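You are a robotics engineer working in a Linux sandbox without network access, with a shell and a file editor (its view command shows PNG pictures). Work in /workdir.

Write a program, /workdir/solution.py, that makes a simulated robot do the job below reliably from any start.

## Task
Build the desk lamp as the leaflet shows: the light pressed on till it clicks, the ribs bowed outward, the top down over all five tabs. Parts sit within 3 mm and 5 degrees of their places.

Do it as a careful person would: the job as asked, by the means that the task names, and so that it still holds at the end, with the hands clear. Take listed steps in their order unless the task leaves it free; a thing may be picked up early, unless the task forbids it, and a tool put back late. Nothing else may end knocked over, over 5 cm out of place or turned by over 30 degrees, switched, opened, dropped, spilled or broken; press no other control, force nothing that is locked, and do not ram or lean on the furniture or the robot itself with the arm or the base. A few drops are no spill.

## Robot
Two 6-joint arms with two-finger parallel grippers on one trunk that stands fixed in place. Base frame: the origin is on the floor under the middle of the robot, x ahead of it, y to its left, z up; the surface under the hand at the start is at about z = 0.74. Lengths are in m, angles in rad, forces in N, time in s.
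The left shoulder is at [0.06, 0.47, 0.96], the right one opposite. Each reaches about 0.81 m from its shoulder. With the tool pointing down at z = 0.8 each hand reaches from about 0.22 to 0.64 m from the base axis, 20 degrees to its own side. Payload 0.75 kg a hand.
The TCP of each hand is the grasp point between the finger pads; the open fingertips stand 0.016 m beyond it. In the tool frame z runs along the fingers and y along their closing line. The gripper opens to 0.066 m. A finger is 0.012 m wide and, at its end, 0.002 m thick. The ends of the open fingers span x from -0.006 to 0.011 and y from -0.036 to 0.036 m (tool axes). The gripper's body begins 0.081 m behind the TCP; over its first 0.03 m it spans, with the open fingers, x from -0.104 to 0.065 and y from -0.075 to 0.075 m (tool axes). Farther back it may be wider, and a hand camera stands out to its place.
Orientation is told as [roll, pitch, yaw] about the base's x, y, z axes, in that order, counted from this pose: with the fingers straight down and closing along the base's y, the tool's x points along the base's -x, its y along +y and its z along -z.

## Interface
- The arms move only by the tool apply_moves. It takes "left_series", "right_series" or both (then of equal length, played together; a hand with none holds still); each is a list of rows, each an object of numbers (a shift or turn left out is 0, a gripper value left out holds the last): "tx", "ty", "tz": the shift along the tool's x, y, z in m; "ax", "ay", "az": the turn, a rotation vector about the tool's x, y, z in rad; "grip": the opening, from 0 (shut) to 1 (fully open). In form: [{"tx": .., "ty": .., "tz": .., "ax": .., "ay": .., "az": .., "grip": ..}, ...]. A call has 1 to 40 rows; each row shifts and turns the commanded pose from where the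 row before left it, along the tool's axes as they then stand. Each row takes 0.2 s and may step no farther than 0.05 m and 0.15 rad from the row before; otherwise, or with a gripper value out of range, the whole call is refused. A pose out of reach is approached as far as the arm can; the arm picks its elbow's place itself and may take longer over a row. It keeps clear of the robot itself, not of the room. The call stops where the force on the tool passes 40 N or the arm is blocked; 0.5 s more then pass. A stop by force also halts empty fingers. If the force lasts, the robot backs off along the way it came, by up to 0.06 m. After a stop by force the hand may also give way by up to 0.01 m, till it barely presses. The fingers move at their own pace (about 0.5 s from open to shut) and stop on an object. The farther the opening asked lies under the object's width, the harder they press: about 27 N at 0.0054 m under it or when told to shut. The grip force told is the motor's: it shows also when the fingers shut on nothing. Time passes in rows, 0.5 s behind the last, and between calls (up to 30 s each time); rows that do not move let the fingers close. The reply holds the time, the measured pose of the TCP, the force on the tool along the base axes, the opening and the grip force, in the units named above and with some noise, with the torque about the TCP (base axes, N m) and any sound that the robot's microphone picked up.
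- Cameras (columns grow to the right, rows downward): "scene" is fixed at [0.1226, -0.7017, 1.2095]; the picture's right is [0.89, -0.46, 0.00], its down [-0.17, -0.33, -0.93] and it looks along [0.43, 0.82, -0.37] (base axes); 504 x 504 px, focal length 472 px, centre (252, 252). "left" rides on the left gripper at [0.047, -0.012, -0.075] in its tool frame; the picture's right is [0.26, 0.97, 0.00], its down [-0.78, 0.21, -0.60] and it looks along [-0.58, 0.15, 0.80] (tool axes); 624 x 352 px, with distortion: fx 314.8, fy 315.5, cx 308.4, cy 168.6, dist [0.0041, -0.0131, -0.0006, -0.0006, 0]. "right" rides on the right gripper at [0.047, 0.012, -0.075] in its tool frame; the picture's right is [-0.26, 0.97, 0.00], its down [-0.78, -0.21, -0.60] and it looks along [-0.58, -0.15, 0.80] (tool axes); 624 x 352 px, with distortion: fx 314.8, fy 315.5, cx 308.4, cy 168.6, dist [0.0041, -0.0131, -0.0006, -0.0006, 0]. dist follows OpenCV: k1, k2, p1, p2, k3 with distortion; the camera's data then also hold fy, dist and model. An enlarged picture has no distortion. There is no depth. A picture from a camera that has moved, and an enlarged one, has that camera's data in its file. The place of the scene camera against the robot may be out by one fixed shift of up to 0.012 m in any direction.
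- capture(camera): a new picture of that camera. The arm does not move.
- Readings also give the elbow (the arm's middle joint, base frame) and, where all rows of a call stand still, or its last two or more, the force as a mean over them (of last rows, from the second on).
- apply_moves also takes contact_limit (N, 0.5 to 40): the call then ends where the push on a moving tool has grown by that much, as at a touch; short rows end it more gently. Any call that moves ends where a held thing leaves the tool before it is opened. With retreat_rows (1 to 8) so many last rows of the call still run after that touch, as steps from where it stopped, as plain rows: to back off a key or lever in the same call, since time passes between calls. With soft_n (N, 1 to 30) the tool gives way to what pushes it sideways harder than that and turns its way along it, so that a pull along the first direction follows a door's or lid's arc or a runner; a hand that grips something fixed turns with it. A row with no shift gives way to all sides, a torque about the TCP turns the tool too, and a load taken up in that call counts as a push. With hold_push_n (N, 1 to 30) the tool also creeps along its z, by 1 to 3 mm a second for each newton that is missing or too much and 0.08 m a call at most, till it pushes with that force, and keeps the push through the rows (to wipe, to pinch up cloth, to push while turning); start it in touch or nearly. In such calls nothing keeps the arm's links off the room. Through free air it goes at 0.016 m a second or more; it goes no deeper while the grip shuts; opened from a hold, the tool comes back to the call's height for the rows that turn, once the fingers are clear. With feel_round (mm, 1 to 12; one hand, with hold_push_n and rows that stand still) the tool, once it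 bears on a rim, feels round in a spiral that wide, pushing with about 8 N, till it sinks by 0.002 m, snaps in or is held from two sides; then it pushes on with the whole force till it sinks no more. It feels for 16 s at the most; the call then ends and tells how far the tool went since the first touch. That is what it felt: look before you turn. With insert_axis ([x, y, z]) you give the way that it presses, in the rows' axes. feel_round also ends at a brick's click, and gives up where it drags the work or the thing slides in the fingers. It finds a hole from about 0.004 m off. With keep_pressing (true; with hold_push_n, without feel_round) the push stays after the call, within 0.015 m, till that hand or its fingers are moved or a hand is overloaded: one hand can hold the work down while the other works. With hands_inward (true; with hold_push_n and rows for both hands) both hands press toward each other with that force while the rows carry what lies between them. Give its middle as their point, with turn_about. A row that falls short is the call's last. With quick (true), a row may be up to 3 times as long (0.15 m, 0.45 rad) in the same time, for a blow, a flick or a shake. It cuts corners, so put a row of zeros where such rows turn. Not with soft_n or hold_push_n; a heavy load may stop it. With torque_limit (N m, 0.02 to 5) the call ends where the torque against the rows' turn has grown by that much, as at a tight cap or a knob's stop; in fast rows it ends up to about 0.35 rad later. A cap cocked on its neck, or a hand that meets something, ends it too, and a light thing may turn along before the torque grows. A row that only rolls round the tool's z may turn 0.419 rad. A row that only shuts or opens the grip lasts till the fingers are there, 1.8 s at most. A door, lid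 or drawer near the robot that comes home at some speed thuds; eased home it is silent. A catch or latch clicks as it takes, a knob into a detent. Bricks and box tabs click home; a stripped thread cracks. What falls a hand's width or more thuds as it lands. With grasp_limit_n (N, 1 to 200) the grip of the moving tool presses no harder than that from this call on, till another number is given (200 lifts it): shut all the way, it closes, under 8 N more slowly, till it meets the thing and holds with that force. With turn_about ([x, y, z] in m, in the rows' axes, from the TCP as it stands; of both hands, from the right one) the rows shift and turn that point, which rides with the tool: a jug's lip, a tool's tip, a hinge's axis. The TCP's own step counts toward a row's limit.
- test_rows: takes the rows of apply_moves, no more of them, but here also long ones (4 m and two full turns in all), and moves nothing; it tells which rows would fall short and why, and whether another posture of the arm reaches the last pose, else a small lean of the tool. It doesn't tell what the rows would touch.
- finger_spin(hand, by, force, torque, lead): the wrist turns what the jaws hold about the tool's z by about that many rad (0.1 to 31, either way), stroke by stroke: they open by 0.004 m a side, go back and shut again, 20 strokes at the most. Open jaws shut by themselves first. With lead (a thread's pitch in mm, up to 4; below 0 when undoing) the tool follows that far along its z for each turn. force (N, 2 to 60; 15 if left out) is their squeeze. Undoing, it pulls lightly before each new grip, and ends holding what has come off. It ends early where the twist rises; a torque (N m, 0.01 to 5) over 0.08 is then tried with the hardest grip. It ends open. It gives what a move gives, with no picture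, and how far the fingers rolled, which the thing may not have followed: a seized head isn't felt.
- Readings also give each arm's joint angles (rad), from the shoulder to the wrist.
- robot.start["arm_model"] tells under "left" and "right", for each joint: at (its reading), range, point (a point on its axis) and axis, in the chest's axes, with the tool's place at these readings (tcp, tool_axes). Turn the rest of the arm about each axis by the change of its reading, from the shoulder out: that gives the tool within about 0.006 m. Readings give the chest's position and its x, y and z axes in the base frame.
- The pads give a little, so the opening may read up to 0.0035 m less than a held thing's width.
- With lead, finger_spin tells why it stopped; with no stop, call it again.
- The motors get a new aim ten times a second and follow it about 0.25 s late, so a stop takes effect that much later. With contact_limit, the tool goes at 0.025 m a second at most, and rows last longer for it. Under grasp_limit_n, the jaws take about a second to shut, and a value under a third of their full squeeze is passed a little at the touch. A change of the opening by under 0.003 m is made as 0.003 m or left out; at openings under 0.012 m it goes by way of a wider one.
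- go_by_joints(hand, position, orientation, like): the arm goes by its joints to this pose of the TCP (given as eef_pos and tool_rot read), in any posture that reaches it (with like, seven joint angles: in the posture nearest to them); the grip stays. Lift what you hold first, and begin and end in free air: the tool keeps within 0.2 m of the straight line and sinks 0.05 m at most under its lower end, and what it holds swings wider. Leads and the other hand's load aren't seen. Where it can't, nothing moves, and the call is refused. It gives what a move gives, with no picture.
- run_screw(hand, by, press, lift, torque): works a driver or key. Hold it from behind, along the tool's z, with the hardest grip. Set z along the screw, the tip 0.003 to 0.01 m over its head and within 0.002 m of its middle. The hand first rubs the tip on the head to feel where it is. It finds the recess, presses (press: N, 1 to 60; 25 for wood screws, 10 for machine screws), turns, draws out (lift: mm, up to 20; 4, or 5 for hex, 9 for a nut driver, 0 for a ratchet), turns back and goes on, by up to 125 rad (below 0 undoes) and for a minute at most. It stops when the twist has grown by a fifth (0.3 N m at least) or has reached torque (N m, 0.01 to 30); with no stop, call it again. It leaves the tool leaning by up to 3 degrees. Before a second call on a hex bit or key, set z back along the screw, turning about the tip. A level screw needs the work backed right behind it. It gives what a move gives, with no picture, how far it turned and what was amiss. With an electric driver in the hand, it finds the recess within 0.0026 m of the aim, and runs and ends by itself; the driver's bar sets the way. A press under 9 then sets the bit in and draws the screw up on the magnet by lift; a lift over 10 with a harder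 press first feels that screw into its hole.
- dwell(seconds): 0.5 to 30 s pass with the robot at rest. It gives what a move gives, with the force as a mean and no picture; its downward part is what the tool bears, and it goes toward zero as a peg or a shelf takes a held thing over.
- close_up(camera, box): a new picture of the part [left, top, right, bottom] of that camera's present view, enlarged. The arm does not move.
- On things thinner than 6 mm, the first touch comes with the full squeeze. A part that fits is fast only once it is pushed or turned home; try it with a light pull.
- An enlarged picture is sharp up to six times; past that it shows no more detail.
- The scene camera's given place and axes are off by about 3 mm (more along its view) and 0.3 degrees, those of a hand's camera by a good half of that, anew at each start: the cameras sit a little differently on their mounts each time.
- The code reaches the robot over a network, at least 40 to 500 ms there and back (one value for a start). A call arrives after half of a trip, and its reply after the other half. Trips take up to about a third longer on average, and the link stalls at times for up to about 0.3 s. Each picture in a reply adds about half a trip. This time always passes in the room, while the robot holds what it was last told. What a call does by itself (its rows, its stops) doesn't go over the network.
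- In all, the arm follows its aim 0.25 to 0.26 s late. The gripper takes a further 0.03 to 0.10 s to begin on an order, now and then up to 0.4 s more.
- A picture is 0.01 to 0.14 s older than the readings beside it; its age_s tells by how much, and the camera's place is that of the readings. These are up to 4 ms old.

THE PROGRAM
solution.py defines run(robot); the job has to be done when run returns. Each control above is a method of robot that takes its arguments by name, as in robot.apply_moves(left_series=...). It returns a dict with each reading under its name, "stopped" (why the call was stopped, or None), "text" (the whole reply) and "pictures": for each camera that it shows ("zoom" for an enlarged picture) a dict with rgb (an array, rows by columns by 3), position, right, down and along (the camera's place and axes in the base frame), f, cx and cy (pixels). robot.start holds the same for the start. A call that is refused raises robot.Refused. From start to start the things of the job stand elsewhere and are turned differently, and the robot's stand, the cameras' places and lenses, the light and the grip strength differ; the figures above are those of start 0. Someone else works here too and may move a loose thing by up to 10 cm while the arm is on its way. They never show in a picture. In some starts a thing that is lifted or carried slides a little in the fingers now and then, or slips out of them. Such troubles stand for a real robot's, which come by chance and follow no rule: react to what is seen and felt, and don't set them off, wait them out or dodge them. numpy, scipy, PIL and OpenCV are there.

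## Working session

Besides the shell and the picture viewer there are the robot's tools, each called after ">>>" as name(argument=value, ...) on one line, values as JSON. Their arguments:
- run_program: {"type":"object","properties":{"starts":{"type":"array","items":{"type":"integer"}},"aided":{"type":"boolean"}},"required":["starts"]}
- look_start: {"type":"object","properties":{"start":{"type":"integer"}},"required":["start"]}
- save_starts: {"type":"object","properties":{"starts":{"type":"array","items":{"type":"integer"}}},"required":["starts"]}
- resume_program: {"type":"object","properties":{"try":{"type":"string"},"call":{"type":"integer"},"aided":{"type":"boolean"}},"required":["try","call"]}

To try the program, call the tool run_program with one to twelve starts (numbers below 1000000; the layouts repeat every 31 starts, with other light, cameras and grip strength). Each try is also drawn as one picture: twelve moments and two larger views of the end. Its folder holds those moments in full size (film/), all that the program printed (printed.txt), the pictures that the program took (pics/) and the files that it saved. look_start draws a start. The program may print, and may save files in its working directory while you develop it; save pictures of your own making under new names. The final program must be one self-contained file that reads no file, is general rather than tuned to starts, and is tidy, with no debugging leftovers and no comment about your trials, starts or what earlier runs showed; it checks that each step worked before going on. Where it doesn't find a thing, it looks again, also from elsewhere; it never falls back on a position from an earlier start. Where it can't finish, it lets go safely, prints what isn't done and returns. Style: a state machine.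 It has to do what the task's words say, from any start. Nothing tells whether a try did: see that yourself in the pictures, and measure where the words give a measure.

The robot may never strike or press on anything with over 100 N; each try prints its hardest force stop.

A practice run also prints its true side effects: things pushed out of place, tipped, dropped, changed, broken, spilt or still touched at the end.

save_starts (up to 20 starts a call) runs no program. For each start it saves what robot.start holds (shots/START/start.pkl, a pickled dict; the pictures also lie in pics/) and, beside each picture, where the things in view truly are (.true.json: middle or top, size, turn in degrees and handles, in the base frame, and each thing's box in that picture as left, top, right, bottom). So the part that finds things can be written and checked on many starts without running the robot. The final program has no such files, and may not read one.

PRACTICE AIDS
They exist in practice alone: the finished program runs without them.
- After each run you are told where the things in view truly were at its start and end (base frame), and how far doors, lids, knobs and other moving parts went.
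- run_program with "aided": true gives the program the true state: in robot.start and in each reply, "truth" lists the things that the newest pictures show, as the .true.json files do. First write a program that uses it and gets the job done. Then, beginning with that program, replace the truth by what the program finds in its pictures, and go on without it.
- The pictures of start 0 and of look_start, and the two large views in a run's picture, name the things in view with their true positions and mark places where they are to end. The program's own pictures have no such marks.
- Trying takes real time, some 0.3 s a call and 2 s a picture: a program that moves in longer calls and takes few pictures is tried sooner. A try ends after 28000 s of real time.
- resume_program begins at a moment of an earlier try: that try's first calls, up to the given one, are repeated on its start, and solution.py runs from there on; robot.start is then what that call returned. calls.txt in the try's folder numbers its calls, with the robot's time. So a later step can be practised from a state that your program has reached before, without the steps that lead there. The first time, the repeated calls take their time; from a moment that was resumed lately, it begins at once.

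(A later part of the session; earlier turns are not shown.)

```bash
cd /workdir/dev; cat p5_job.py
```

```text
from p4_plan import *  # DBG


# ---------------------------------------------------------------- the job

ON_TABLE = np.array([10 * MM, 10 * MM, 1.5 * MM, 0.005, 0.005, 0.1])     # how far a fit may stray from its guess
ANYHOW = np.array([0.03, 0.03, 0.03, 0.1, 0.1, 0.1])
CRUISE = 0.985
PARK = {"left": pose(tool_axes(0.0), (0.33, 0.52, 1.03)), "right": pose(tool_axes(0.0), (0.31, -0.45, 1.03))}
SURVEY = (("right", 0.29, -0.33, 0.0), ("right", 0.28, -0.18, 0.0), ("left", 0.28, 0.12, -0.35),
          ("left", 0.26, 0.15, 0.05), ("left", 0.27, 0.35, 0.0), ("left", 0.30, 0.55, 0.0))
LEAST_MATCH = {"base": 0.55, "top": 0.62, "light": 0.6, "tube": 0.35, "block": 0.42}


class Job:
    """The state machine. Each state looks at how things stand, does one step and names the next."""

    def __init__(self, robot):
        self.robot = robot
        self.calibration = Calibration({side: inverse(read_pose(robot.start, side))
                                        @ camera_pose(robot.start["pictures"][side]) for side in SHOULDER})
        self.arms = {side: Arm(robot, side, self.calibration) for side in SHOULDER}
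        self.left, self.right = self.arms["left"], self.arms["right"]
        self.seats = list(range(5))       # the block's seats that still hold a rib
        self.slots = []                   # the base's slots that hold one
        self.parts = {"base": BASE, "light": PUCK, "tube": TUBE, "top": TOP, "block": block_with(self.seats)}
        self.at = {}                      # where the parts are that stand on the table by themselves
        self.fitted = []
        self.block_home = self.block_goal = self.site = None

    def run(self, state):
        while state is not None:
            self.robot.checkpoint(self, state.__name__)  # DBG
            if state.__name__ == self.robot.cfg.get("stop"): return  # DBG
            state = state()

    # ------------------------------------------------------------ what stands where

    def obstacles(self, *but):
        rows = [posts(self.parts[name], T) for name, T in self.at.items() if name not in but]
        if "tube" in self.fitted and "base" not in but:
            rows.append([(*self.at["base"][:2, 3], 0.078 if self.slots else 0.03, BASE.level + RIB_TOP)])
        return np.vstack(rows + [np.zeros((0, 4))])

    def bodies(self, *but):
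        """Convex bodies of the things that may hide an edge."""
        upright = [(self.parts[name], T) for name, T in self.at.items() if name in ("light", "tube") and name not in but]
        upright += [(self.parts[name], self.at["base"]) for name in self.fitted if name in ("light", "tube")]
        bodies = [carry(T, np.vstack([ring(part.radius / MM, z, 24) for z in (0, part.height / MM)])) for part, T in upright]
        ribs = [slot_pose(self.at["base"], k) for k in self.slots]
        if "block" in self.at and "block" not in but:
            ribs += [self.at["block"] @ RIB_SEATS[k] for k in self.seats]
        return bodies + [carry(T, RIB_CORNERS) for T in ribs]

    # ------------------------------------------------------------ getting about

    def travel(self, arm, T, flip=False):
        """Brings the empty hand to T, over everything on the table."""
        if arm.target[2, 3] < CRUISE - 0.02:
            arm.move(raised(arm.side, arm.target, CRUISE))
        over = raised(arm.side, T, CRUISE)
        q = backward(arm.shoulder, over)
        arm.swing(self.calibration.joints(arm.side, over, flipped(q) if flip else q))
        if T[2, 3] < CRUISE:
            arm.move(T)

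    def park(self, arm):
        if norm(arm.target[:3, 3] - PARK[arm.side][:3, 3]) > 0.03:
            self.travel(arm, PARK[arm.side])

    def bring(self, arm, T, hang, *but):
        """Carries a part that reaches hang below the tool to T, just over what stands on the way."""
        start = arm.target
        way = np.array([(*x[:2, 3], 0.1, 0) for x in [start] + between(start, T)])
        tops = [post[3] for post in self.obstacles(*but) if gap(way, post[None]) < 0.02]
        level = max(tops + [TABLE]) + hang + 0.02
        stops = [raised(arm.side, start, level), raised(arm.side, T, level), T]
        arm.anchor()
        arm.move(*(B for A, B in zip([start] + stops, stops) if norm(difference(A, B)) > 1e-4))

    def viewpoint(self, side, point, turn, lean, distance):
        """A tool pose from which the camera sees the point between the fingers; None if there is none."""
        mount = self.calibration.mounts[side]
        for more in np.arange(0, 1.1, 0.1):
            R = tool_axes(bearing(side, point) + turn, lean + more)
            for farther in (0.0, 0.03, 0.06, 0.1):
                sight = (distance + farther) * mount[:3, :3] @ unit(np.array([0, -0.15, 1]))
                T = pose(R, point - R @ (sight + mount[:3, 3]))
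                if reaches(side, T) and T[2, 3] > 0.935 and 0.2 < T[0, 3] < 0.6:
                    return T
        return None

    # ------------------------------------------------------------ looking

    def sight_base(self, arm, slack):
        """Measures the base from where the arm is and lets the calibration learn from it."""
        near = self.at["base"]
        view = arm.look(near[:3, 3], BASE.radius + 0.01 + slack)
        T, match = spot(view, BASE, near[:2, 3], (slack + 0.01, slack + 0.01))
        if match < 0.4:
            return False
        T, share, count = fit(view, BASE.edges, T, ANYHOW, 6 * MM, self.bodies())
        self.robot.note("  sight", arm.side, match, share, count, "d", (T[:3, 3] - near[:3, 3]) / MM, "tilt", tilt_of(T) / DEG)  # DBG
        if share < 0.6 or count < 130:
            return False
        self.at["base"] = self.calibration.learn(arm.side, view.q, inverse(view.pose) @ T)
        return True

    def calibrate(self, arm, stations, least):
        """Looks at the base from these stations (turn, lean, distance)."""
        seen = 0
        for turn, lean, distance in stations:
            T = self.viewpoint(arm.side, self.at["base"][:3, 3], turn, lean, distance)
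            if T is not None:
                self.travel(arm, T)
                known = sum(side == arm.side for side, *_ in self.calibration.sightings)
                seen += self.sight_base(arm, 0.02 if known > 1 else 0.06)
        self.robot.note("  calibrated", arm.side, seen, self.calibration.values[arm.side] * 1000, "worst", abs(self.calibration.misses).max(axis=0) * 1000)  # DBG
        if seen < least:
            raise Trouble(f"the {arm.side} camera did not see the base well enough")

    def candidates(self, views, name):
        """The best match for a part in these views, apart from where other parts stand."""
        part, best = self.parts[name], (LEAST_MATCH[name], None)
        for view in views:
            view.pose = self.calibration.camera(view.side, view.q)
            T, match = spot(view, part)
            if match > best[0] and gap(posts(part, T), self.obstacles(name)) > -0.02:
                best = match, T
        self.robot.note("  spotted", name, best[0], None if best[1] is None else best[1][:3, 3] / MM)  # DBG
        return best[1]

    def measure(self, arm, name, slack=0.0):
        """Measures a part on the table from where the arm is; slack is how far off it may be."""
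        part, T = self.parts[name], self.at[name]
        middle = T[:3, 3] + UP * (TABLE + part.height / 2 - part.level)
        view = arm.look(middle, np.hypot(part.radius, part.height / 3) + 0.006 + slack)
        match = 1.0
        if slack:
            T, match = spot(view, part, T[:2, 3], (slack, slack))
            if match < LEAST_MATCH[name]:
                raise Trouble(f"the {name} is not where it was")
        edges = clear_of_ribs(part.edges, carry(inverse(T), view.pose[:3, 3]), self.seats if name == "block" else ())
        T, share, count = fit(view, edges, T, ON_TABLE, 5 * MM, self.bodies(name))
        self.robot.note("  measure", name, match, share, count, "d", (T[:3, 3] - self.at[name][:3, 3]) / MM, "tilt", tilt_of(T) / DEG)  # DBG
        if share < 0.35 or count < 30:
            raise Trouble(f"the {name} is not where it was")
        yaw = yaw_of(self.at[name])
        self.at[name] = flat_pose(*T[:3, 3], yaw + (wrap(yaw_of(T) - yaw, part.period) if part.period else 0))
        return self.at[name]

    # ------------------------------------------------------------ taking and leaving round parts

    def take(self, arm, name, turn, lean):
        """Grips a round part; returns its pose in the tool's frame."""
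        part = self.parts[name]
        self.park(self.right if arm is self.left else self.left)
        middle = self.at[name][:3, 3] + UP * (TABLE + part.height / 2 - part.level)
        self.travel(arm, self.viewpoint(arm.side, middle, turn, max(lean - 0.3, -0.2), 0.27))
        grasp = pinch(arm.side, part, self.measure(arm, name, 0.025), turn, lean)
        near = backed(grasp, TABLE + part.height - part.level - PINCH[name][1] + 0.012)
        arm.move(backed(near, 0.04), near, opening=opening_for(part))
        arm.settle(near, 1.5 * MM, 2)
        grasp = pinch(arm.side, part, self.measure(arm, name), turn, lean)
        arm.move(grasp, speed=0.06)
        self.robot.note("  at grasp", difference(grasp, arm.tool)[:3] / MM, difference(grasp, arm.tool)[3:] / DEG)  # DBG
        width = arm.grip(0.0, 12 if name == "tube" else 200)
        self.robot.note("  gripped", name, width / MM, arm.reply[arm.side + "_gripper_force"])  # DBG
        if abs(width + MM - PINCH[name][0]) > 4 * MM:
            raise Trouble(f"the fingers missed the {name}")
        T = self.measure(arm, name)
        self.robot.note("  in hand", name, (inverse(arm.tool) @ T)[:3, 3] / MM)  # DBG
        return inverse(arm.tool) @ T

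    def leave(self, arm, opening, back):
        arm.grip(opening)
        arm.move(backed(arm.target, back), speed=0.1)
        arm.anchor()
        arm.grip(Arm.OPENING)

    def shift(self, name, keep_out, later):
        """Moves a loose part to a free place where the left hand can take it from above."""
        part = self.parts[name]
        plan = plan_shift(part, self.at[name], self.obstacles(name), np.vstack([self.obstacles(name), keep_out]), later)
        if plan is None:
            raise Trouble(f"there is no way to move the {name}")
        side, place, (turn, lean) = plan
        self.robot.note("  shift", name, side, place[:3, 3] / MM, turn, lean)  # DBG
        arm = self.arms[side]
        held = self.take(arm, name, turn, lean)
        goal = place @ inverse(held)
        self.bring(arm, shifted(goal, 0.008 * UP), goal[2, 3] - TABLE, name)
        arm.move(shifted(goal, -0.002 * UP), speed=0.03)
        self.robot.note("  put", name, difference(goal, arm.tool)[:3] / MM, arm.width / MM)  # DBG
        self.at[name] = place
        self.leave(arm, opening_for(part), 0.08)

    # ------------------------------------------------------------ states

    def survey(self):
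        views = []
        for side, x, y, yaw in SURVEY:
            self.park(self.right if side == "left" else self.left)
            self.travel(self.arms[side], pose(tool_axes(yaw, -0.25), (x, y, 1.08)))
            views.append(self.arms[side].look())
        self.at["base"] = self.candidates([view for view in views if view.side == "left"], "base")
        self.calibrate(self.left, ((0, -0.3, 0.3), (0.8, -0.1, 0.3), (-0.8, -0.1, 0.3), (0, 0.3, 0.38)), 2)
        self.park(self.left)
        self.calibrate(self.right, ((0, -0.1, 0.33), (0.6, 0.3, 0.36), (-0.6, 0.2, 0.33), (0, 0.5, 0.5)), 1)
        for name in ("block", "light", "tube", "top"):
            self.at[name] = self.candidates(views, name)
        return self.make_room

    def make_room(self):
        block = self.parts["block"]
        self.block_goal = block_goal(self.at["block"], self.seats, np.zeros((0, 4)))
        self.lane = swept(block, self.at["block"], self.block_goal)
        loose = ("tube", "light", "top")
        self.site = base_goal(self.at["base"], self.lane, posts(block, self.at["block"]),
                              [posts(self.parts[name], self.at[name]) for name in loose])
        way = swept(BASE, self.at["base"], self.site)
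        lamp = np.array([(*self.site[:2, 3], 0.078, BASE.level + RIB_TOP)])
        for name in loose:
            if gap(way, posts(self.parts[name], self.at[name])) < 0.015:
                self.shift(name, np.vstack([way, self.lane]) if name == "top" else way,
                           np.vstack([self.obstacles(name, "base"), lamp if name == "top" else posts(BASE, self.site)]))
        return self.slide_base

    def slide_base(self):
        arm, start = self.left, self.at["base"]
        turn, lean = choose_pinch("left", BASE, [start] + between(start, self.site, 0.05), self.obstacles("base"))
        held = self.take(arm, "base", turn, lean)
        goal = self.site @ inverse(held)
        arm.move(shifted(goal, -0.003 * UP), speed=0.06)
        self.robot.note("  slid", difference(goal, arm.tool)[:3] / MM, difference(goal, arm.tool)[3:] / DEG, arm.width / MM)  # DBG
        self.at["base"] = flat_pose(*(arm.tool @ held)[:2, 3], BASE.level, yaw_of(self.site))
        self.calibration.base_moved()
        arm.goal = arm.q
        arm.send([arm.aim(arm.q)] * 2)
        self.leave(arm, opening_for(BASE), 0.08)
        self.calibrate(arm, ((0, -0.3, 0.28), (1.3, -0.2, 0.28), (2.5, -0.2, 0.28), (-1.3, -0.2, 0.28), (-2.5, -0.2, 0.28)), 3)
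        self.robot.note("  base", difference(self.site, self.at["base"])[:3] / MM, wrap(yaw_of(self.at["base"]) - yaw_of(self.site), FIFTH) / DEG, slots_in_reach(self.at["base"]))  # DBG
        return self.fit_light

    def take_upright(self, name):
        part = self.parts[name]
        if not choose_pinch("left", part, [self.at[name]], self.obstacles(name), (0.0,)):
            self.shift(name, np.zeros((0, 4)), self.obstacles(name))
        turn, lean = choose_pinch("left", part, [self.at[name]], self.obstacles(name), (0.0,))
        held = self.take(self.left, name, turn, lean)
        del self.at[name]
        return held

    def seat_for(self, held):
        """The tool pose at which the round part in the left hand sits on the middle of the base."""
        R = tool_axes(bearing("left", self.at["base"][:3, 3]))
        return pose(R, self.at["base"][:3, 3] - R @ held[:3, 3])

    def fit_light(self):
        arm = self.left
        seat = self.seat_for(self.take_upright("light"))
        self.bring(arm, shifted(seat, 0.03 * UP), seat[2, 3] - BASE.level)
        arm.move(shifted(seat, 0.011 * UP), speed=0.05)
        arm.settle(shifted(seat, 0.011 * UP))
        arm.glide(seat, speed=0.02)
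        self.robot.note("  lowered", difference(seat, arm.tool)[:3] / MM, difference(seat, arm.tool)[3:] / DEG, arm.force)  # DBG
        rest = arm.aim(arm.q)
        for force in (8, 12, 16, 20):
            arm.send([rest + arm.give(-force * UP, self.at["base"][:3, 3])] * 3)
            self.robot.note("  push", force, difference(seat, arm.tool)[:3] / MM, difference(seat, arm.tool)[3:] / DEG, arm.force)  # DBG
            if "heard: snap" in arm.reply["text"]:
                break
        arm.goal = arm.q
        arm.send([arm.aim(arm.q)] * 2)
        self.leave(arm, opening_for(PUCK), 0.08)
        self.fitted.append("light")
        return self.fit_tube

    def fit_tube(self):
        arm = self.left
        seat = self.seat_for(self.take_upright("tube"))
        self.bring(arm, shifted(seat, 0.045 * UP), seat[2, 3] - BASE.level + 0.02)
        arm.move(shifted(seat, 0.028 * UP), speed=0.05)
        arm.settle(shifted(seat, 0.028 * UP))
        arm.glide(shifted(seat, -0.004 * UP), speed=0.03)
        self.robot.note("  lowered", difference(seat, arm.tool)[:3] / MM, difference(seat, arm.tool)[3:] / DEG, arm.width / MM)  # DBG
        self.leave(arm, opening_for(TUBE), 0.08)
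        self.fitted.append("tube")
        return self.bring_block

    def slide_block(self, goal, flip):
        arm = self.right
        self.park(self.left)
        self.travel(arm, backed(block_grasp(self.at["block"]), 0.09), flip)
        for back in (0.09, 0.035):
            near = backed(block_grasp(self.at["block"]), back)
            arm.move(near, speed=0.08)
            arm.settle(near, 1.0 * MM, 2)
            self.measure(arm, "block")
        grasp = block_grasp(self.at["block"])
        arm.move(grasp, speed=0.05)
        self.robot.note("  at grasp", difference(grasp, arm.tool)[:3] / MM, difference(grasp, arm.tool)[3:] / DEG)  # DBG
        width = arm.grip(0.0, 200)
        self.robot.note("  gripped block", width / MM)  # DBG
        arm.look()
        if abs(width - 0.059) > 4 * MM:
            raise Trouble("the fingers missed the block")
        held = inverse(arm.tool) @ self.at["block"]
        arm.move(goal @ inverse(held), speed=0.07)
        T = arm.tool @ held
        self.robot.note("  slid block", difference(goal, T)[:3] / MM, difference(goal, T)[3:] / DEG, arm.width / MM)  # DBG
        self.at["block"] = flat_pose(*T[:2, 3], goal[2, 3], yaw_of(T))
        arm.look()
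        self.leave(arm, Arm.OPENING, 0.09)
        self.measure(arm, "block")
        self.park(arm)

    def bring_block(self):
        lamp = self.obstacles("top", "block")
        if gap(self.lane, posts(TOP, self.at["top"])) < 0.015 or not choose_pinch("left", TOP, [self.at["top"]], lamp, (0.0,)):
            self.shift("top", self.lane, lamp)
        self.park(self.left)
        self.travel(self.right, self.viewpoint("right", self.at["block"][:3, 3] + 0.03 * UP, 0, -0.2, 0.36))
        self.block_home = self.measure(self.right, "block", 0.03)
        goal = block_goal(self.at["block"], self.seats, self.obstacles("block"))
        self.slide_block(goal, block_posture(self.at["block"], goal))
        return self.fit_rib

    def measure_rib(self, guess, spread, reach):
        """Measures a rib that stands in the block, from close above it."""
        view = self.left.look(carry(guess, (0.006, 0, 0.06)), 0.065)
        T, share, count = fit(view, RIB_EDGES[RIB_EDGES[:, 2] > MM], guess, spread, reach)
        self.robot.note("  rib", share, count, difference(guess, T)[:3] / MM, difference(guess, T)[3:] / DEG)  # DBG
        return T

    def take_rib(self):
        arm, seat = self.left, self.seats[-1]
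        rib = self.at["block"] @ RIB_SEATS[seat]
        middle = carry(self.at["block"], (0, 0.6 * RIB_SEATS[seat][1, 3], 0.04))
        self.travel(arm, self.viewpoint("left", middle, wrap(yaw_of(rib) + np.pi - bearing("left", middle)), -0.2, 0.3))
        rib = self.measure(arm, "block", 0.02) @ RIB_SEATS[seat]
        near = backed(rib @ RIB_GRASP, 0.082)
        arm.move(near, opening=0.022)
        arm.settle(near, 1.5 * MM, 2)
        rib = self.measure_rib(rib, np.array([4 * MM, 4 * MM, 1.5 * MM, 0.02, 0.01, 0.02]), 5 * MM)
        grasp = rib @ RIB_GRASP
        arm.move(grasp, speed=0.06)
        arm.settle(grasp, 1.0 * MM, 2)
        rib = self.measure_rib(rib, np.array([2 * MM, 2 * MM, 1.5 * MM, 0.02, 0.01, 0.02]), 3 * MM)
        x, _, z, _, pitch, _ = difference(RIB_GRASP, inverse(rib) @ arm.tool)
        self.robot.note("  before", difference(RIB_GRASP, inverse(rib) @ arm.tool) * 1000)  # DBG
        width = arm.grip(0.0, 200)
        self.robot.note("  gripped rib", width / MM, arm.force)  # DBG
        arm.move(shifted(arm.target, 0.03 * UP), speed=0.03)
        self.seats.remove(seat)
        self.parts["block"] = block_with(self.seats)
        return inverse(RIB_GRASP @ motion([x, 0, z, 0, pitch, 0]))

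    def fit_rib(self):
        self.held = self.take_rib()
        return self.set_rib

    def sight_slot(self, k):
        """Measures the held rib and its slot, which it hangs just over."""
        arm, near = self.left, self.at["base"]
        rib = arm.tool @ self.held
        view = arm.look(carry(slot_pose(near, k), (-0.018, 0, 0)), 0.06)
        spread = np.array([5 * MM, 5 * MM, 2 * MM, 0.01, 0.01, 0.03])
        base, share, count = fit(view, BASE.edges, near, spread, 3 * MM, self.bodies() + [carry(rib, RIB_CORNERS)])
        self.robot.note("  base here", share, count, difference(near, base) * 1000)  # DBG
        for view, reach in ((view, 3 * MM), (arm.look(carry(rib, (0.012, 0, 0)), 0.0), 1.2 * MM)):
            rows = rib_silhouette(carry(inverse(rib), view.pose[:3, 3]), BLONDNESS)
            spread = np.array([3 * MM, 3 * MM, 1.0 * MM, 0.01, 0.02, 0.01])
            rib, share, count = fit(view, rows[rows[:, 2] < 0.1], arm.tool @ self.held, spread, reach, start=rib)
            self.robot.note("  held", share, count, difference(self.held @ pose(None, -RIB_TAB * UP), inverse(arm.tool) @ rib @ pose(None, -RIB_TAB * UP)) * 1000)  # DBG
        self.held = inverse(arm.tool) @ rib
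        return slot_pose(base, k)

    def set_rib(self):
        arm = self.left
        k = next(k for k in range(5) if k not in self.slots)
        slot = slot_pose(self.at["base"], k)

        def over(x, y, z):
            return slot @ flat_pose(x * MM, y * MM, z * MM + RIB_TAB) @ inverse(self.held)

        def tab():
            return carry(inverse(slot) @ arm.tool @ self.held, -RIB_TAB * UP) / MM

        self.bring(arm, over(8, 0, 20), RIB_TAB + RIB_GRASP[2, 3] + 0.005)
        for n, (x, y) in enumerate([(0, 0), (0, 0), (0, 0.8), (0, -0.8), (1, 0), (-1, 0)] * 2):
            arm.move(over(x, y, 6), speed=0.05)
            if n % 2 == 0:
                slot = self.sight_slot(k)
            arm.settle(over(x, y, 4), 1.0 * MM, 2)
            arm.glide(over(x, y, -5), speed=0.02)
            self.robot.note("  tap", n, tab(), arm.force)  # DBG
            if tab()[2] < -2.5:
                break
        else:
            raise Trouble("the rib would not go into its slot")
        arm.glide(over(*tab()[:2], -19), speed=0.03)
        self.robot.note("  seated", tab(), difference(slot, arm.tool @ self.held)[3:] / DEG, arm.force)  # DBG
        arm.grip(0.016)
        self.slots.append(k)
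        arm.move(backed(arm.target, 0.09), speed=0.08)
        self.measure_rib(slot, np.array([1 * MM, 1 * MM, 1.5 * MM, 0.04, 0.04, 0.02]), 5 * MM)
        arm.grip(Arm.OPENING)
        return self.fit_rib if self.seats else self.fit_top

    def fit_top(self):
        arm = self.left
        self.travel(arm, self.viewpoint("left", self.at["base"][:3, 3] + 0.12 * UP, 0, -0.45, 0.2))
        arm.look(self.at["base"][:3, 3] + 0.12 * UP, 0.06)
        self.held = self.take_upright("top")
        return self.set_top

    def set_top(self):
        return None
```

```bash
cd /workdir/dev; cat harness.py cfg.py x4.py dbg.py; cat /workdir/my/ov.py; cat /workdir/solution.py
```

```text
"""Development-only wrapper: notes, overlays, logs and checkpoints."""
import pickle, io, os, time, traceback, numpy as np, cv2
class Dev:
    def __init__(s,robot):
        s._r=robot; s.start=robot.start; s.Refused=robot.Refused; s.log=[]; s.n=0; s.view=None; s.views=[]; s.t=robot.start.get('time_s',0)
        s.f=open('notes.txt','w'); os.makedirs('ov',exist_ok=True); s.truth=robot.start.get('truth'); s.t0=time.time(); s.tag=''
    def note(s,*a):
        def fm(x):
            if isinstance(x,np.ndarray): return '['+' '.join('%.1f'%v if abs(x).max()>=1.5 else '%.3f'%v if abs(x).max()<1.5 and len(x)<4 and False else '%.2f'%v for v in x.ravel())+']'
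            if isinstance(x,(float,np.floating)): return '%.3f'%x if abs(x)<2 else '%.1f'%x
            return str(x)
        print('%d|%.0f'%(s.n,s.t),*[fm(x) for x in a],file=s.f,flush=True)
    def flush(s):
        if s.view is not None:
            import dbg
            im=dbg.overlay(s.view); cv2.imwrite('ov/%04d.jpg'%s.view.n,im[...,::-1],[1,92]); s.view=None
    def keep(s,view,data):
        s.flush(); view.n=s.n; s.view=view
        np.save('ov/%04d.npy'%s.n,data['rgb'])
        s.views.append(dict({k:v for k,v in data.items() if k!='rgb'},n=s.n,pose=view.pose,q=view.q,side=view.side,truth=s.truth,tag=s.tag,mat=(data['rgb'][0,0]+4.0)/view.colour[0,0]-4))
    def true(s,name):
        return [t for t in (s.truth or []) if t['name']==name]
    def __getattr__(s,name):
        if name.startswith('__'): raise AttributeError(name)
        f=getattr(s._r,name)
        def call(**k):
            s.n+=1
            try: r=f(**k)
            except s.Refused as e: s.note('REFUSED',name,e); raise
            s.t=r.get('time_s',s.t)
            if r.get('truth') is not None and r.get('pictures'): s.truth=r['truth']
            s.log.append((s.n,name,k,{a:b for a,b in r.items() if a!='pictures'},s.tag))
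            extra=[l for l in r.get('text','').split('\n') if l and not l.startswith(('left_','right_','time_s','chest','left joints','right joints','The left joints','The right joints')) and 'joints allow a turn' not in l and not l.startswith(('stops so far','stopped in'))] if name not in('capture','close_up') else []
            if extra or r.get('stopped'): s.note('  >>',r.get('stopped'),'|',' / '.join(extra)[:400])
            return r
        return call
    def checkpoint(s,job,name):
        s.tag=name; s.note('==',name,'real %.0f'%(time.time()-s.t0))
        p=pickle.Pickler(open('ck_%04d_%s.pkl'%(s.n,name),'wb')); p.persistent_id=lambda o:'robot' if o is s else None
        p.dump((job,name,s.n))
    def restore(s,file):
        u=pickle.Unpickler(open(file,'rb')); u.persistent_load=lambda i:s
        job,name,s.n=u.load()
        import p2_vision as V
        job.parts={"base": V.BASE, "light": V.PUCK, "tube": V.TUBE, "top": V.TOP, "block": V.block_with(job.seats)}
        return job,name
    def save(s):
        s.flush(); pickle.dump((s.log,s.views),open('log.pkl','wb'))
def main(robot,Job):
    import json
    cfg=json.load(open('/workdir/dev/cfg.json')); dev=Dev(robot); dev.cfg=cfg
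    try:
        if robot.start['time_s']>1:
            best=None
            for f in cfg['resume'].values():
                job,name=dev.restore(f)
                d=sum(np.linalg.norm(np.subtract(a.reply[k+'_eef_pos'],robot.start[k+'_eef_pos'])) for k,a in job.arms.items())
                if best is None or d<best[0]: best=d,f
            job,name=dev.restore(best[1]); dev.note('resumed',best,os.getcwd())
            if cfg.get('x'):
                import importlib; importlib.import_module(cfg['x']).experiment(job)
            else: job.run(getattr(job,cfg.get('state') or name))
        else:
            job=Job(dev); job.run(job.survey)
    except SystemExit: pass
    except Exception as e: traceback.print_exc(file=dev.f); print("CRASH",repr(e))
    finally: dev.save()
def views(run):
    from p2_vision import View
    log,vs=pickle.load(open(f'/workdir/runs/{run}/log.pkl','rb')); return log,{v['n']:dict(v,run=run) for v in vs}
def view(d):
    from p2_vision import View
    v=View(dict(d,rgb=np.load(f"/workdir/runs/{d['run']}/ov/{d['n']:04d}.npy")),d['pose'],d['mat']); v.q=d['q']; v.side=d['side']; return v
#!/usr/bin/env python3
"""cfg.py key=value ... ; resume=run:state picks the last checkpoint of that state"""
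import sys,json,glob
c={'resume':{}}
for a in sys.argv[1:]:
    k,v=a.split('=',1)
    if k=='resume':
        for item in v.split(','):
            run,state,*i=item.split(':'); f=sorted(glob.glob(f'/workdir/runs/{run}/ck_*_{state}.pkl'))[int(i[0]) if i else -1]
            c['resume'][run.split('start')[1].split('_')[0]]=f; print(run,'call',int(f.split('ck_')[1][:4]))
    else:
        try: c[k]=json.loads(v)
        except: c[k]=v
json.dump(c,open('/workdir/dev/cfg.json','w'))
from xlib import *
def experiment(job):
    arm=job.left; rb=job.robot; base=job.at['base']; held=job.held
    R=tool_axes(bearing('left',base[:3,3]))
    yaw=yaw_of(pose(R)@held); yaw+=wrap(yaw_of(base)-yaw,FIFTH)
    seat=flat_pose(*base[:2,3],BASE.level+RIB_TOP+0.006,yaw)   # plate's underside on the tab tops
    def at(x,y,z,a=0): return seat@flat_pose(x*MM,y*MM,z*MM,a*DEG)@inverse(held)
    def st(tag):
        d=difference(seat,arm.tool@held); rb.note(tag,d[:3]/MM,d[3:]/DEG,seat[:3,:3].T@arm.force,arm.width/MM); return d[2]/MM
    job.bring(arm,at(0,0,20),0.03)
    g=Rig(job); P=seat[:3,3]-0.012*UP; g.side(P,0.87)
    for trial in range(3):
        arm.move(at(0,0,5),speed=0.04); arm.settle(at(0,0,3),1*MM,2); st('hover')
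        arm.look(); job.right.look(P,0.04)
        arm.glide(at(0,0,-5),speed=0.02); z=st('down')
        arm.look(); job.right.look(P,0.04)
        for a in (3,-3,5,-5,0):
            if z<-2.5: break
            arm.glide(at(0,0,-6,a),speed=0.02); z=st('yaw %d'%a)
        arm.glide(at(0,0,-15 if z<-2.5 else -6),speed=0.02); st('end')
        arm.look(); job.right.look(P,0.04)
from p2_vision import *
PAL=np.array([(128,0,128),(0,160,0),(140,70,30),(230,200,120),(255,120,0),(255,255,0),(255,255,255),(0,0,0),(0,0,255)],np.uint8)
def label_img(v):
    o=PAL[v.labels].copy(); o[v.hidden]=(o[v.hidden]//2+(0,0,70)); return o
def overlay(v,k=1,crop=None):
    im=np.clip(v.colour*[165,180,150],0,255).astype(np.uint8)
    im=cv2.resize(im,None,fx=k,fy=k,interpolation=cv2.INTER_CUBIC)
    noise=max(0.7,v.focal[0]/900)
    for places,miss,uv,*_ in getattr(v,'debug',[]):
        for p,m in zip(uv,miss):
            cv2.circle(im,(int(p[0]*k),int(p[1]*k)),0 if k<2 else 1,(0,0,255) if abs(m)<1.5*noise else (255,0,0),-1)
    return im
def mark(im,v,P,col=(255,0,255),k=1):
    for p in v.project(np.atleast_2d(P)): cv2.circle(im,(int(p[0]*k),int(p[1]*k)),1,col,-1)
def sheet(ims,cols,out='/workdir/my/m1.png'):
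    h=max(i.shape[0] for i in ims); w=max(i.shape[1] for i in ims); rows=-(-len(ims)//cols)
    W=np.zeros((rows*h,cols*w,3),np.uint8)
    for k,i in enumerate(ims): W[k//cols*h:k//cols*h+i.shape[0],k%cols*w:k%cols*w+i.shape[1]]=i
    cv2.imwrite(out,W[...,::-1])
def text(im,s,y=15): cv2.putText(im,s,(4,y),0,0.5,(255,255,255),3); cv2.putText(im,s,(4,y),0,0.5,(200,0,0),1)
NAMES={'base':'lamp base','top':'lamp top','light':'puck light','tube':'shade tube','block':'slotted block'}
import sys,glob,cv2,numpy as np
sys.path.insert(0,'/workdir/dev'); import dbg
run=sys.argv[1]; cols=int(sys.argv[2]); fs=sorted(glob.glob(f'/workdir/runs/{run}/ov/*.jpg'))
sel=sys.argv[3:]
if len(sel)==1 and sel[0].startswith('-'): fs=fs[int(sel[0]):]
elif sel: fs=[f'/workdir/runs/{run}/ov/{int(x):04d}.jpg' for x in sel]
ims=[]
for f in fs:
    im=cv2.imread(f)[...,::-1].copy(); dbg.text(im,f[-8:-4]); ims.append(im)
dbg.sheet(ims,cols)
import sys; sys.path.insert(0,'/workdir/dev')
import harness, p5_job
def run(robot): harness.main(robot,p5_job.Job)
```

View /workdir/start0/pics/000_scene.png

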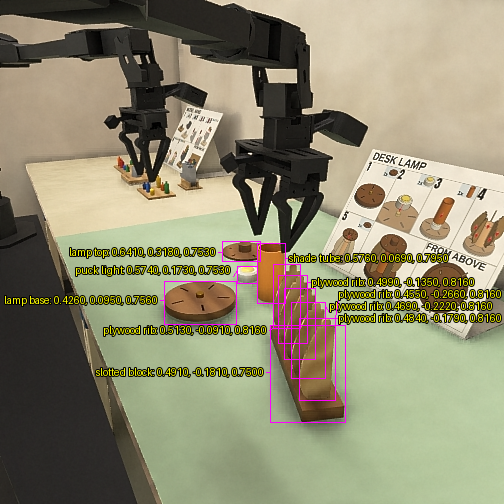

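```bash
cd /workdir; ls; ls runs | tail -30; ls runs/037*; cat shots/0/pics/000_scene.true.json 2>/dev/null | head -80 || ls shots/0 shots/0/pics; cat dev/t8.py dev/t7.py; nproc; df -h /workdir | tail -1
```

```text
dev
my
pics
runs
shots
solution.py
start0
012_start30
012_start5
013_start0
014_start0
015_start0
016_start5
017_start5
018_start5
019_start5
020_start5
021_start5
022_start5
023_start5
024_start5
025_start5
026_start0
026_start12
026_start19
026_start5
027_start12
028_start12
029_start12
030_start12
031_start12
032_start12
033_start12
034_start12
035_start12
036_start12
037_start12
calls.txt
film
film.png
log.pkl
notes.txt
ov
pics
printed.txt
solution.py
{"time_s": 0.0, "things": [{"name": "lamp base", "centre": [0.426, 0.095, 0.756], "size": [0.144, 0.144, 0.033], "yaw": -87.0, "tilt": 0, "foot_top_z": [0.74, 0.773], "box": [164, 281, 236, 324]}, {"name": "shade tube", "centre": [0.576, 0.069, 0.795], "size": [0.056, 0.056, 0.111], "yaw": -148.0, "tilt": 0, "foot_top_z": [0.74, 0.851], "box": [257, 243, 285, 303]}, {"name": "plywood rib", "centre": [0.513, -0.091, 0.816], "size": [0.046, 0.004, 0.143], "yaw": 161.0, "tilt": 0, "foot_top_z": [0.744, 0.887], "box": [273, 264, 300, 328]}, {"name": "plywood rib", "centre": [0.499, -0.135, 0.816], "size": [0.046, 0.004, 0.143], "yaw": 161.0, "tilt": 0, "foot_top_z": [0.744, 0.887], "box": [278, 275, 307, 343]}, {"name": "plywood rib", "centre": [0.484, -0.179, 0.816], "size": [0.046, 0.004, 0.143], "yaw": 161.0, "tilt": 0, "foot_top_z": [0.744, 0.887], "box": [284, 288, 315, 359]}, {"name": "plywood rib", "centre": [0.469, -0.222, 0.816], "size": [0.046, 0.004, 0.143], "yaw": 161.0, "tilt": 0, "foot_top_z": [0.744, 0.887], "box": [291, 302, 325, 378]}, {"name": "plywood rib", "centre": [0.455, -0.266, 0.816], "size":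 [0.046, 0.004, 0.143], "yaw": 161.0, "tilt": 0, "foot_top_z": [0.744, 0.887], "box": [299, 318, 335, 400]}, {"name": "lamp top", "centre": [0.641, 0.318, 0.753], "size": [0.12, 0.12, 0.026], "yaw": 76.0, "tilt": 0, "foot_top_z": [0.74, 0.766], "box": [222, 241, 260, 261]}, {"name": "puck light", "centre": [0.574, 0.173, 0.753], "size": [0.049, 0.049, 0.027], "yaw": 45.0, "tilt": 0, "foot_top_z": [0.74, 0.767], "box": [237, 266, 257, 283]}, {"name": "slotted block", "centre": [0.491, -0.181, 0.75], "size": [0.23, 0.06, 0.02], "yaw": -109.0, "tilt": 0, "foot_top_z": [0.74, 0.76], "box": [270, 325, 345, 422]}]}from p5_job import *
import pickle,sys
import harness
job=harness.Dev.restore(type('X',(),{})(), '/workdir/runs/012_start5/ck_0076_fit_light.pkl')[0]
a=job.left
log,_=pickle.load(open(f'/workdir/runs/{sys.argv[1]}/log.pkl','rb')); cmd=job.left.command; last=None
for n,name,k,r,tag in log:
    if name=='go_by_joints': cmd=pose(Rotation.from_euler('xyz',k['orientation']).as_matrix()@DOWNWARD,k['position']); hop=0
    elif name=='apply_moves':
        qs=[]
        for row in k['left_series']: cmd=cmd@motion(np.array([row.get(x,0) for x in ('tx','ty','tz','ax','ay','az')])); qs.append(backward(a.shoulder,cmd))
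        hop=np.ptp(qs,axis=0)[3]>0.005
    else: continue
    a.take(r); qc=backward(a.shoulder,cmd)
    if last is not None and int(sys.argv[2])<=n<=int(sys.argv[3]): print(n,'hop' if hop else '   ','lead',np.round((qc-last+a.SAG*levers(last))*1000,1),'dq',np.round((a.q-last)*1000,1),r.get('left_mean force'))
    last=a.q
from p5_job import *
import harness, dbg, pickle,sys
log,vs=harness.views('017_start5')
job=harness.Dev.restore(type('X',(),{})(), '/workdir/runs/017_start5/ck_0135_bring_block.pkl')[0]
ims=[]
part=job.parts['block']; T=job.at['block']
for n in (139,145):
    d=vs[n]; v=harness.view(d)
    if n==139: T,m=spot(v,part,T[:2,3],(0.03,0.03))
    T,sh,c=fit(v,part.edges,T,ON_TABLE,5*MM,job.bodies('block'))
    print(T[:3,3]/MM,sh,c)
    ims.append(dbg.overlay(v,2))
dbg.sheet(ims,1)
2
/dev/vda        252G  2.3G   79G   3% /
```

```bash
cd /workdir; grep -v settle runs/034_start12/notes.txt | head -120; ls runs/034_start12/ov/*.jpg | xargs -n1 basename | tr '\n' ' '
```

```text
178|303 resumed (np.float64(0.004241905438238931), '/workdir/runs/026_start12/ck_0178_fit_rib.pkl') /workdir/runs/034_start12
178|303 == fit_rib real 0
180|305   measure block 0.721 0.651 306 d [-3.3 9.1 2.2] tilt 0.632
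183|310   rib 0.677 63 [-0.70 0.72 -0.70] [-0.24 0.18 -0.09]
186|315   rib 0.632 55 [-0.59 0.38 -0.17] [-0.13 -0.24 -0.12]
186|315   before [1.3 -0.3 -0.6 1.7 -2.7 0.0]
187|317   gripped rib 2.9 [-0.11 0.14 0.14]
188|320 == set_rib real 18
191|330   base here 0.960 72 [1.6 1.2 0.5 -2.1 -5.8 2.2]
192|330   held 0.689 91 [-3.7 0.4 0.4 -12.7 84.6 -4.2]
192|330   held 0.978 91 [0.1 0.4 -0.2 -2.3 -0.9 2.3]
195|337   tap 0 [-0.4 0.1 -6.3] [0.1 1.7 -1.5]
196|339   seated [0.4 -0.5 -16.9] [-0.17 -0.14 0.19] [1.1 0.4 3.4]
199|343   rib 0.287 27 [0.67 -1.47 0.41] [-2.9 -2.4 -2.2]
200|344 == fit_rib real 51
203|349   measure block 0.747 0.566 249 d [-1.37 0.04 -0.13] tilt 0.624
206|354   rib 0.638 60 [-0.51 0.05 -0.58] [-0.21 0.10 -0.23]
209|359   rib 0.678 59 [-0.83 0.33 -0.33] [-0.11 -0.20 -0.06]
209|359   before [1.39 0.44 -0.02 0.52 0.74 0.23]
210|361   gripped rib 2.9 [1.20 -1.36 -0.02]
211|364 == set_rib real 68
214|371   base here 0.927 51 [0.9 0.8 -0.4 -1.7 -3.6 8.0]
215|371   held 0.756 133 [0.3 0.4 -0.0 -3.6 3.7 -0.0]
215|371   held 0.969 125 [0.4 0.4 -0.3 -3.0 3.3 2.5]
217|376   tap 0 [0.2 0.5 -5.4] [-0.5 0.3 -1.7]
218|378   seated [-0.1 -1.1 -16.3] [-0.14 0.03 0.29] [-1.9 0.6 5.8]
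221|382   rib 0.276 24 [-0.29 -0.68 0.59] [-2.4 -3.0 -1.8]
222|384 == fit_rib real 96
225|388   measure block 0.774 0.503 187 d [-0.48 -0.06 -0.33] tilt 0.497
228|393   rib 0.697 62 [-0.13 -0.18 -0.50] [-0.31 0.00 -0.02]
232|400   rib 0.670 59 [-1.45 0.19 -0.58] [0.04 -0.25 -0.06]
232|400   before [0.3 0.3 -1.5 0.9 -9.7 -2.4]
233|402   gripped rib 2.9 [1.3 -1.5 0.8]
234|404 == set_rib real 115
237|412   base here 0.981 53 [0.7 -0.2 -0.4 1.8 -1.1 7.9]
238|412   held 0.766 134 [0.5 0.4 0.1 -3.9 0.2 -0.6]
238|412   held 0.946 123 [0.0 0.4 -0.2 -3.3 9.6 1.9]
241|419   tap 0 [-0.1 0.1 -6.6] [0.6 0.9 -1.9]
242|421   seated [-0.8 -0.1 -17.0] [-0.10 0.17 -0.24] [-2.2 0.6 6.7]
245|424   rib 0.307 27 [0.40 -0.39 0.43] [0.2 -1.9 -0.5]
246|426 == fit_rib real 144
249|430   measure block 0.813 0.474 155 d [-0.64 0.61 0.34] tilt 0.329
252|435   rib 0.640 57 [1.46 -0.63 -0.36] [-0.28 0.07 -0.73]
256|442   rib 0.690 60 [-1.6 0.7 -0.9] [-0.01 -0.31 -0.06]
256|442   before [1.7 0.9 0.6 -0.7 -3.6 -2.5]
257|444   gripped rib 2.9 [1.06 -1.18 0.06]
258|446 == set_rib real 166
261|455   base here 0.877 50 [1.5 -0.6 -0.2 0.3 0.9 8.8]
262|455   held 0.631 106 [-0.1 0.4 -0.3 -2.7 6.0 -2.1]
262|455   held 0.890 113 [-0.2 0.4 -0.3 -3.2 9.2 1.4]
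265|462   tap 0 [-0.6 -0.6 -5.9] [0.30 0.20 -0.60]
266|464   seated [-0.6 -0.1 -16.8] [0.02 0.10 -0.11] [-1.10 0.90 0.40]
269|468   rib 0.290 27 [1.7 -2.5 0.7] [-3.5 -3.0 -3.7]
270|469 == fit_rib real 196
273|473   measure block 0.831 0.516 130 d [-1.39 0.82 -1.13] tilt 0.308
276|478   rib 0.713 67 [-1.32 -0.38 -0.96] [-0.32 0.23 -0.88]
280|485   rib 0.678 59 [-0.24 0.72 0.70] [0.07 -0.43 0.12]
280|485   before [0.6 0.9 -0.5 1.1 -9.8 2.5]
281|487   gripped rib 2.9 [-0.30 -0.44 0.21]
282|489 == set_rib real 212
285|500   base here 0.000 0 [0.00 0.00 0.00 0.00 0.00 0.00]
286|500   held 0.725 129 [-0.1 0.4 -0.1 -3.1 4.9 -2.9]
286|500   held 0.930 119 [-0.2 0.3 -0.3 -3.2 7.9 5.9]
289|507   tap 0 [-0.4 1.4 -2.0] [0.50 1.30 -0.10]
293|515   tap 1 [1.13 1.11 -1.09] [-1.3 0.5 5.6]
295|517   base here 1.000 16 [2.3 0.2 0.2 -0.7 1.8 -0.0]
296|517   held 0.703 123 [-1.4 -0.2 0.1 -2.7 15.1 -3.7]
296|517   held 0.953 121 [-1.6 -0.2 -0.1 -2.2 20.0 -2.2]
299|524   tap 2 [-0.1 -0.6 -3.0] [0.50 0.50 -1.00]
300|526   seated [-0.2 0.2 -16.8] [0.27 0.01 0.27] [-1.0 0.1 1.5]
303|530   rib 0.383 36 [1.35 -0.08 0.69] [0.4 -3.0 0.1]
304|531 == fit_top real 269
0180.jpg 0183.jpg 0186.jpg 0191.jpg 0192.jpg 0199.jpg 0203.jpg 0206.jpg 0209.jpg 0214.jpg 0215.jpg 0221.jpg 0225.jpg 0228.jpg 0232.jpg 0237.jpg 0238.jpg 0245.jpg 0249.jpg 0252.jpg 0256.jpg 0261.jpg 0262.jpg 0269.jpg 0273.jpg 0276.jpg 0280.jpg 0285.jpg 0286.jpg 0295.jpg 0296.jpg 0303.jpg 
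```

```bash
cd /workdir/dev; cat t5.py t6.py t4.py | head -90; cat xlib.py
```

```text
import sys; sys.path.insert(0,'/workdir/dev')
from devlog import *; from dbg import *
st,log,pics=load('011_start0'); ims=[]
rd=lambda r,h:pose(Rotation.from_euler('xyz',r[h+'_tool_rot']).as_matrix()@DOWNWARD,r[h+'_eef_pos'])
for k,p in enumerate(pics):
    rgb(p); T=rd(p['last'],'right'); C=inverse(camera_pose(p))@T
    a,b=np.meshgrid(np.arange(-130,130,0.4),np.arange(-220,30,0.4))
    P=np.stack([a,0*a,b] if k==0 else [0*a,a,b],-1)*MM; X=carry(C,P)
    u=(p['f']*X[...,0]/X[...,2]+p['cx']).astype(np.float32); v=(p['f']*X[...,1]/X[...,2]+p['cy']).astype(np.float32)
    im=cv2.remap(p['rgb'],u,v,cv2.INTER_LINEAR); im=(255*(im/255.)**0.6).astype(np.uint8)
    for x in range(-120,130,20): im[::3,int((x+130)/0.4)]=(255,0,0) if x==0 else (0,200,255)
    for z in range(-200,30,20): im[int((z+220)/0.4),::3]=(255,0,0) if z==0 else (0,200,255)
    ims.append(im)
sheet(ims,3)
import sys; sys.path.insert(0,'/workdir/dev')
from p4_plan import *
import pickle, time
np.set_printoptions(suppress=True,linewidth=200,precision=2)
L=pickle.load(open('/workdir/dev/layouts.pkl','rb'))
for s,th in L.items():
    if 'slotted block' not in th: continue
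    t0=time.time()
    P={'base':BASE,'light':PUCK,'tube':TUBE,'top':TOP,'block':block_with(range(5))}
    N={'base':'lamp base','top':'lamp top','light':'puck light','tube':'shade tube','block':'slotted block'}
    at={n:flat_pose(*th[N[n]]['centre'][:2],P[n].level,np.radians(th[N[n]]['yaw']-90)) for n in P}
    obs=lambda *but:np.vstack([posts(P[n],at[n]) for n in at if n not in but])
    K=block_goal(at['block'],range(5),np.zeros((0,4)))
    if K is None: print(s,'NO K'); continue
    lane=swept(P['block'],at['block'],K)
    B=base_goal(at['base'],lane,posts(P['block'],at['block']),[posts(P[n],at[n]) for n in ('light','tube','top')])
    out=f"{s} K{K[:2,3]} f{block_posture(at['block'],K)+0} B{B[:2,3]}"
    way=swept(BASE,at['base'],B)
    def shift(n,way):
        lamp=posts(BASE,B)*[1,1,1,0]+[0,0,0,0.895]
        r=plan_shift(P[n],at[n],obs(n),np.vstack([obs(n),way]+[lane]*(n=='top')),np.vstack([obs(n,'base'),lamp if n=='top' else posts(BASE,B)]))
        if r is None: return f' {n}:FAIL'
        d=norm(r[1][:2,3]-at[n][:2,3]); at[n]=r[1]; return f' {n}:{r[0][0]}{r[2]}{d:.2f}'
    for n in ('tube','light','top'):
        if gap(way,posts(P[n],at[n]))<0.015: out+=shift(n,way)
    out+=f" |base{choose_pinch('left',BASE,[at['base']]+between(at['base'],B,0.05),obs('base'))}|"; at['base']=B
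    for n in ('light','tube'):
        if not choose_pinch('left',P[n],[at[n]],obs(n),(0,)): out+=shift(n,posts(BASE,B))
        del at[n]
    lamp=posts(BASE,B)*[1,1,1,0]+[0,0,0,0.895]
    if gap(lane,posts(TOP,at['top']))<0.015 or not choose_pinch('left',TOP,[at['top']],lamp,(0,)): out+=shift('top',lamp)
    print(out.replace(', ',','),'%.1f'%(time.time()-t0))
import sys; sys.path.insert(0,'/workdir/dev')
from devlog import *; from dbg import *; from p3_calib import *
np.set_printoptions(suppress=True,linewidth=200,precision=2)
S=(1,3,4,5,6,8,12,19,21,24,26,30)
SH={'left':np.array([0.06,0.47,0.96]),'right':np.array([0.06,-0.47,0.96])}
CAL=pickle.load(open('/workdir/dev/cal010.pkl','rb'))
R=[];G=[];Z=[]
for s in S:
    st,log,pics=load(f'010_start{s}')
    for p in pics:
        if p['tag'] not in('base','top'): continue
        part=BASE if p['tag']=='base' else TOP
        h=p['hand']; c=CAL[s,h]
        q=backward(SH[h],camera_pose(p)@inverse(c.given_mount))
        v=View(rgb(p),c.camera(q),mat_colour(p['rgb']))
        T,sc=spot(v,part); T,sh,n=fit(v,part.edges,T,[0.03]*3+[0.1]*3,6*MM)
        places,miss,uv,found,nr=v.debug[-1]
        # residual in mm by edge kind (positive = model outside)
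        sc_=norm(T[:3,3]-v.pose[:3,3])/v.focal[0]*1000; r=norm(found[:,:2]); slot=found[:,15]>0; rad=(found[:,6:9]*unit(found[:,:3])).sum(1)
        ok=abs(miss)<1
        G.append([part is TOP]+[np.mean(miss[k&ok])*sc_ for k in (~slot,slot&(abs(rad)<.5),slot&(rad>.5),slot&(rad<-.5))])
        if part is TOP: continue
        e=unit(inverse(T)@v.pose@[0,0,0,1])[:3]; e=unit((inverse(T)@v.pose)[:3,3])
        if np.hypot(*e[:2])<0.3: continue
        rows=marking_edges(ring(8,0,24),(0.6,0.6,-1.2))
        T2,sh,n=fit(v,rows,T@pose(None,(0,0,0.011)),[1e-5,1e-5,0.01,1e-4,1e-4,1e-4],3*MM)
        Z.append((difference(T,T2)[2]*1000,sh,np.hypot(*e[:2])))
G=np.array(G); print('rim, slot side, slot outer, slot inner'); print(np.nanmedian(G[G[:,0]==0],0),np.nanmedian(G[G[:,0]==1],0)); Z=np.array(Z); print(Z[:,0],np.median(Z,0))
from p5_job import *
TABP=pose(None,(0,0,-RIB_TAB))
class Rig:
    def __init__(s,job,k=0):
        s.job=job; s.arm=job.left; s.rb=job.robot; s.held=job.held; s.k=k; s.slot=slot_pose(job.at['base'],k); s.R=s.slot[:3,:3]
    def base_here(s):
        job,arm=s.job,s.arm
        near=job.at['base']; view=arm.look(carry(s.slot,(-0.018,0,0)),0.06)
        T,share,count=fit(view,BASE.edges,near,np.array([5*MM,5*MM,2*MM,0.01,0.01,0.03]),3*MM,job.bodies('block')+[carry(arm.tool@s.held,RIB_CORNERS)])
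        s.rb.note('base here',share,count,difference(near,T)*1000); s.slot=slot_pose(T,s.k); s.R=s.slot[:3,:3]
    def now(s): return difference(s.slot,s.arm.tool@s.held@TABP)
    def st(s,tag):
        d=s.now(); s.rb.note(tag,d[:3]/MM,d[3:]/DEG,s.R.T@s.arm.force,s.arm.width/MM)
    def at(s,x,y,z,roll=0,pitch=0): return s.slot@pose(rot_x(roll*DEG)@rot_y(pitch*DEG),np.array([x,y,z])*MM)@inverse(s.held@TABP)
    def side(s,P=None,low=0.86):
        job=s.job; P=s.slot[:3,3]+0.01*UP if P is None else P
        best=None; m=job.calibration.mounts['right']; ob=job.obstacles()
        for x in np.arange(0.4,0.62,0.03):
          for y in np.arange(-0.1,0.16,0.03):
            for z in (0.8,0.84,0.88,0.92,0.96):
              for yaw in np.arange(0.9,2.0,0.15):
                for lean in np.arange(0.3,1.5,0.15):
                    T=pose(tool_axes(yaw,lean),(x,y,z)); C=T@m; c=carry(inverse(C),P); look=unit(P-C[:3,3])
                    if C[2,3]>low and abs(c[0]/c[2])<0.3 and -0.45<c[1]/c[2]<-0.2:
                        cost=norm(c)+0.3*abs(look@s.R[:,0])+0.2*abs(look[2])
                        if (best is None or cost<best[0]) and reaches('right',T,raised('right',T,CRUISE)) and clearance(T,0.066,ob,0.61)>0.02: best=cost,T,C[:3,3]
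        s.rb.note('side',best[0],best[1][:3,3]/MM,best[2]/MM); job.travel(job.right,best[1])
    def peek(s,r=0.02,dz=0.005): return s.job.right.look(s.slot[:3,3]+dz*UP,r)
```

```bash
cd /workdir; python3 my/ov.py 034_start12 3 191 192 199 261 262 269 285 286 303
```

```text
(no output)
```

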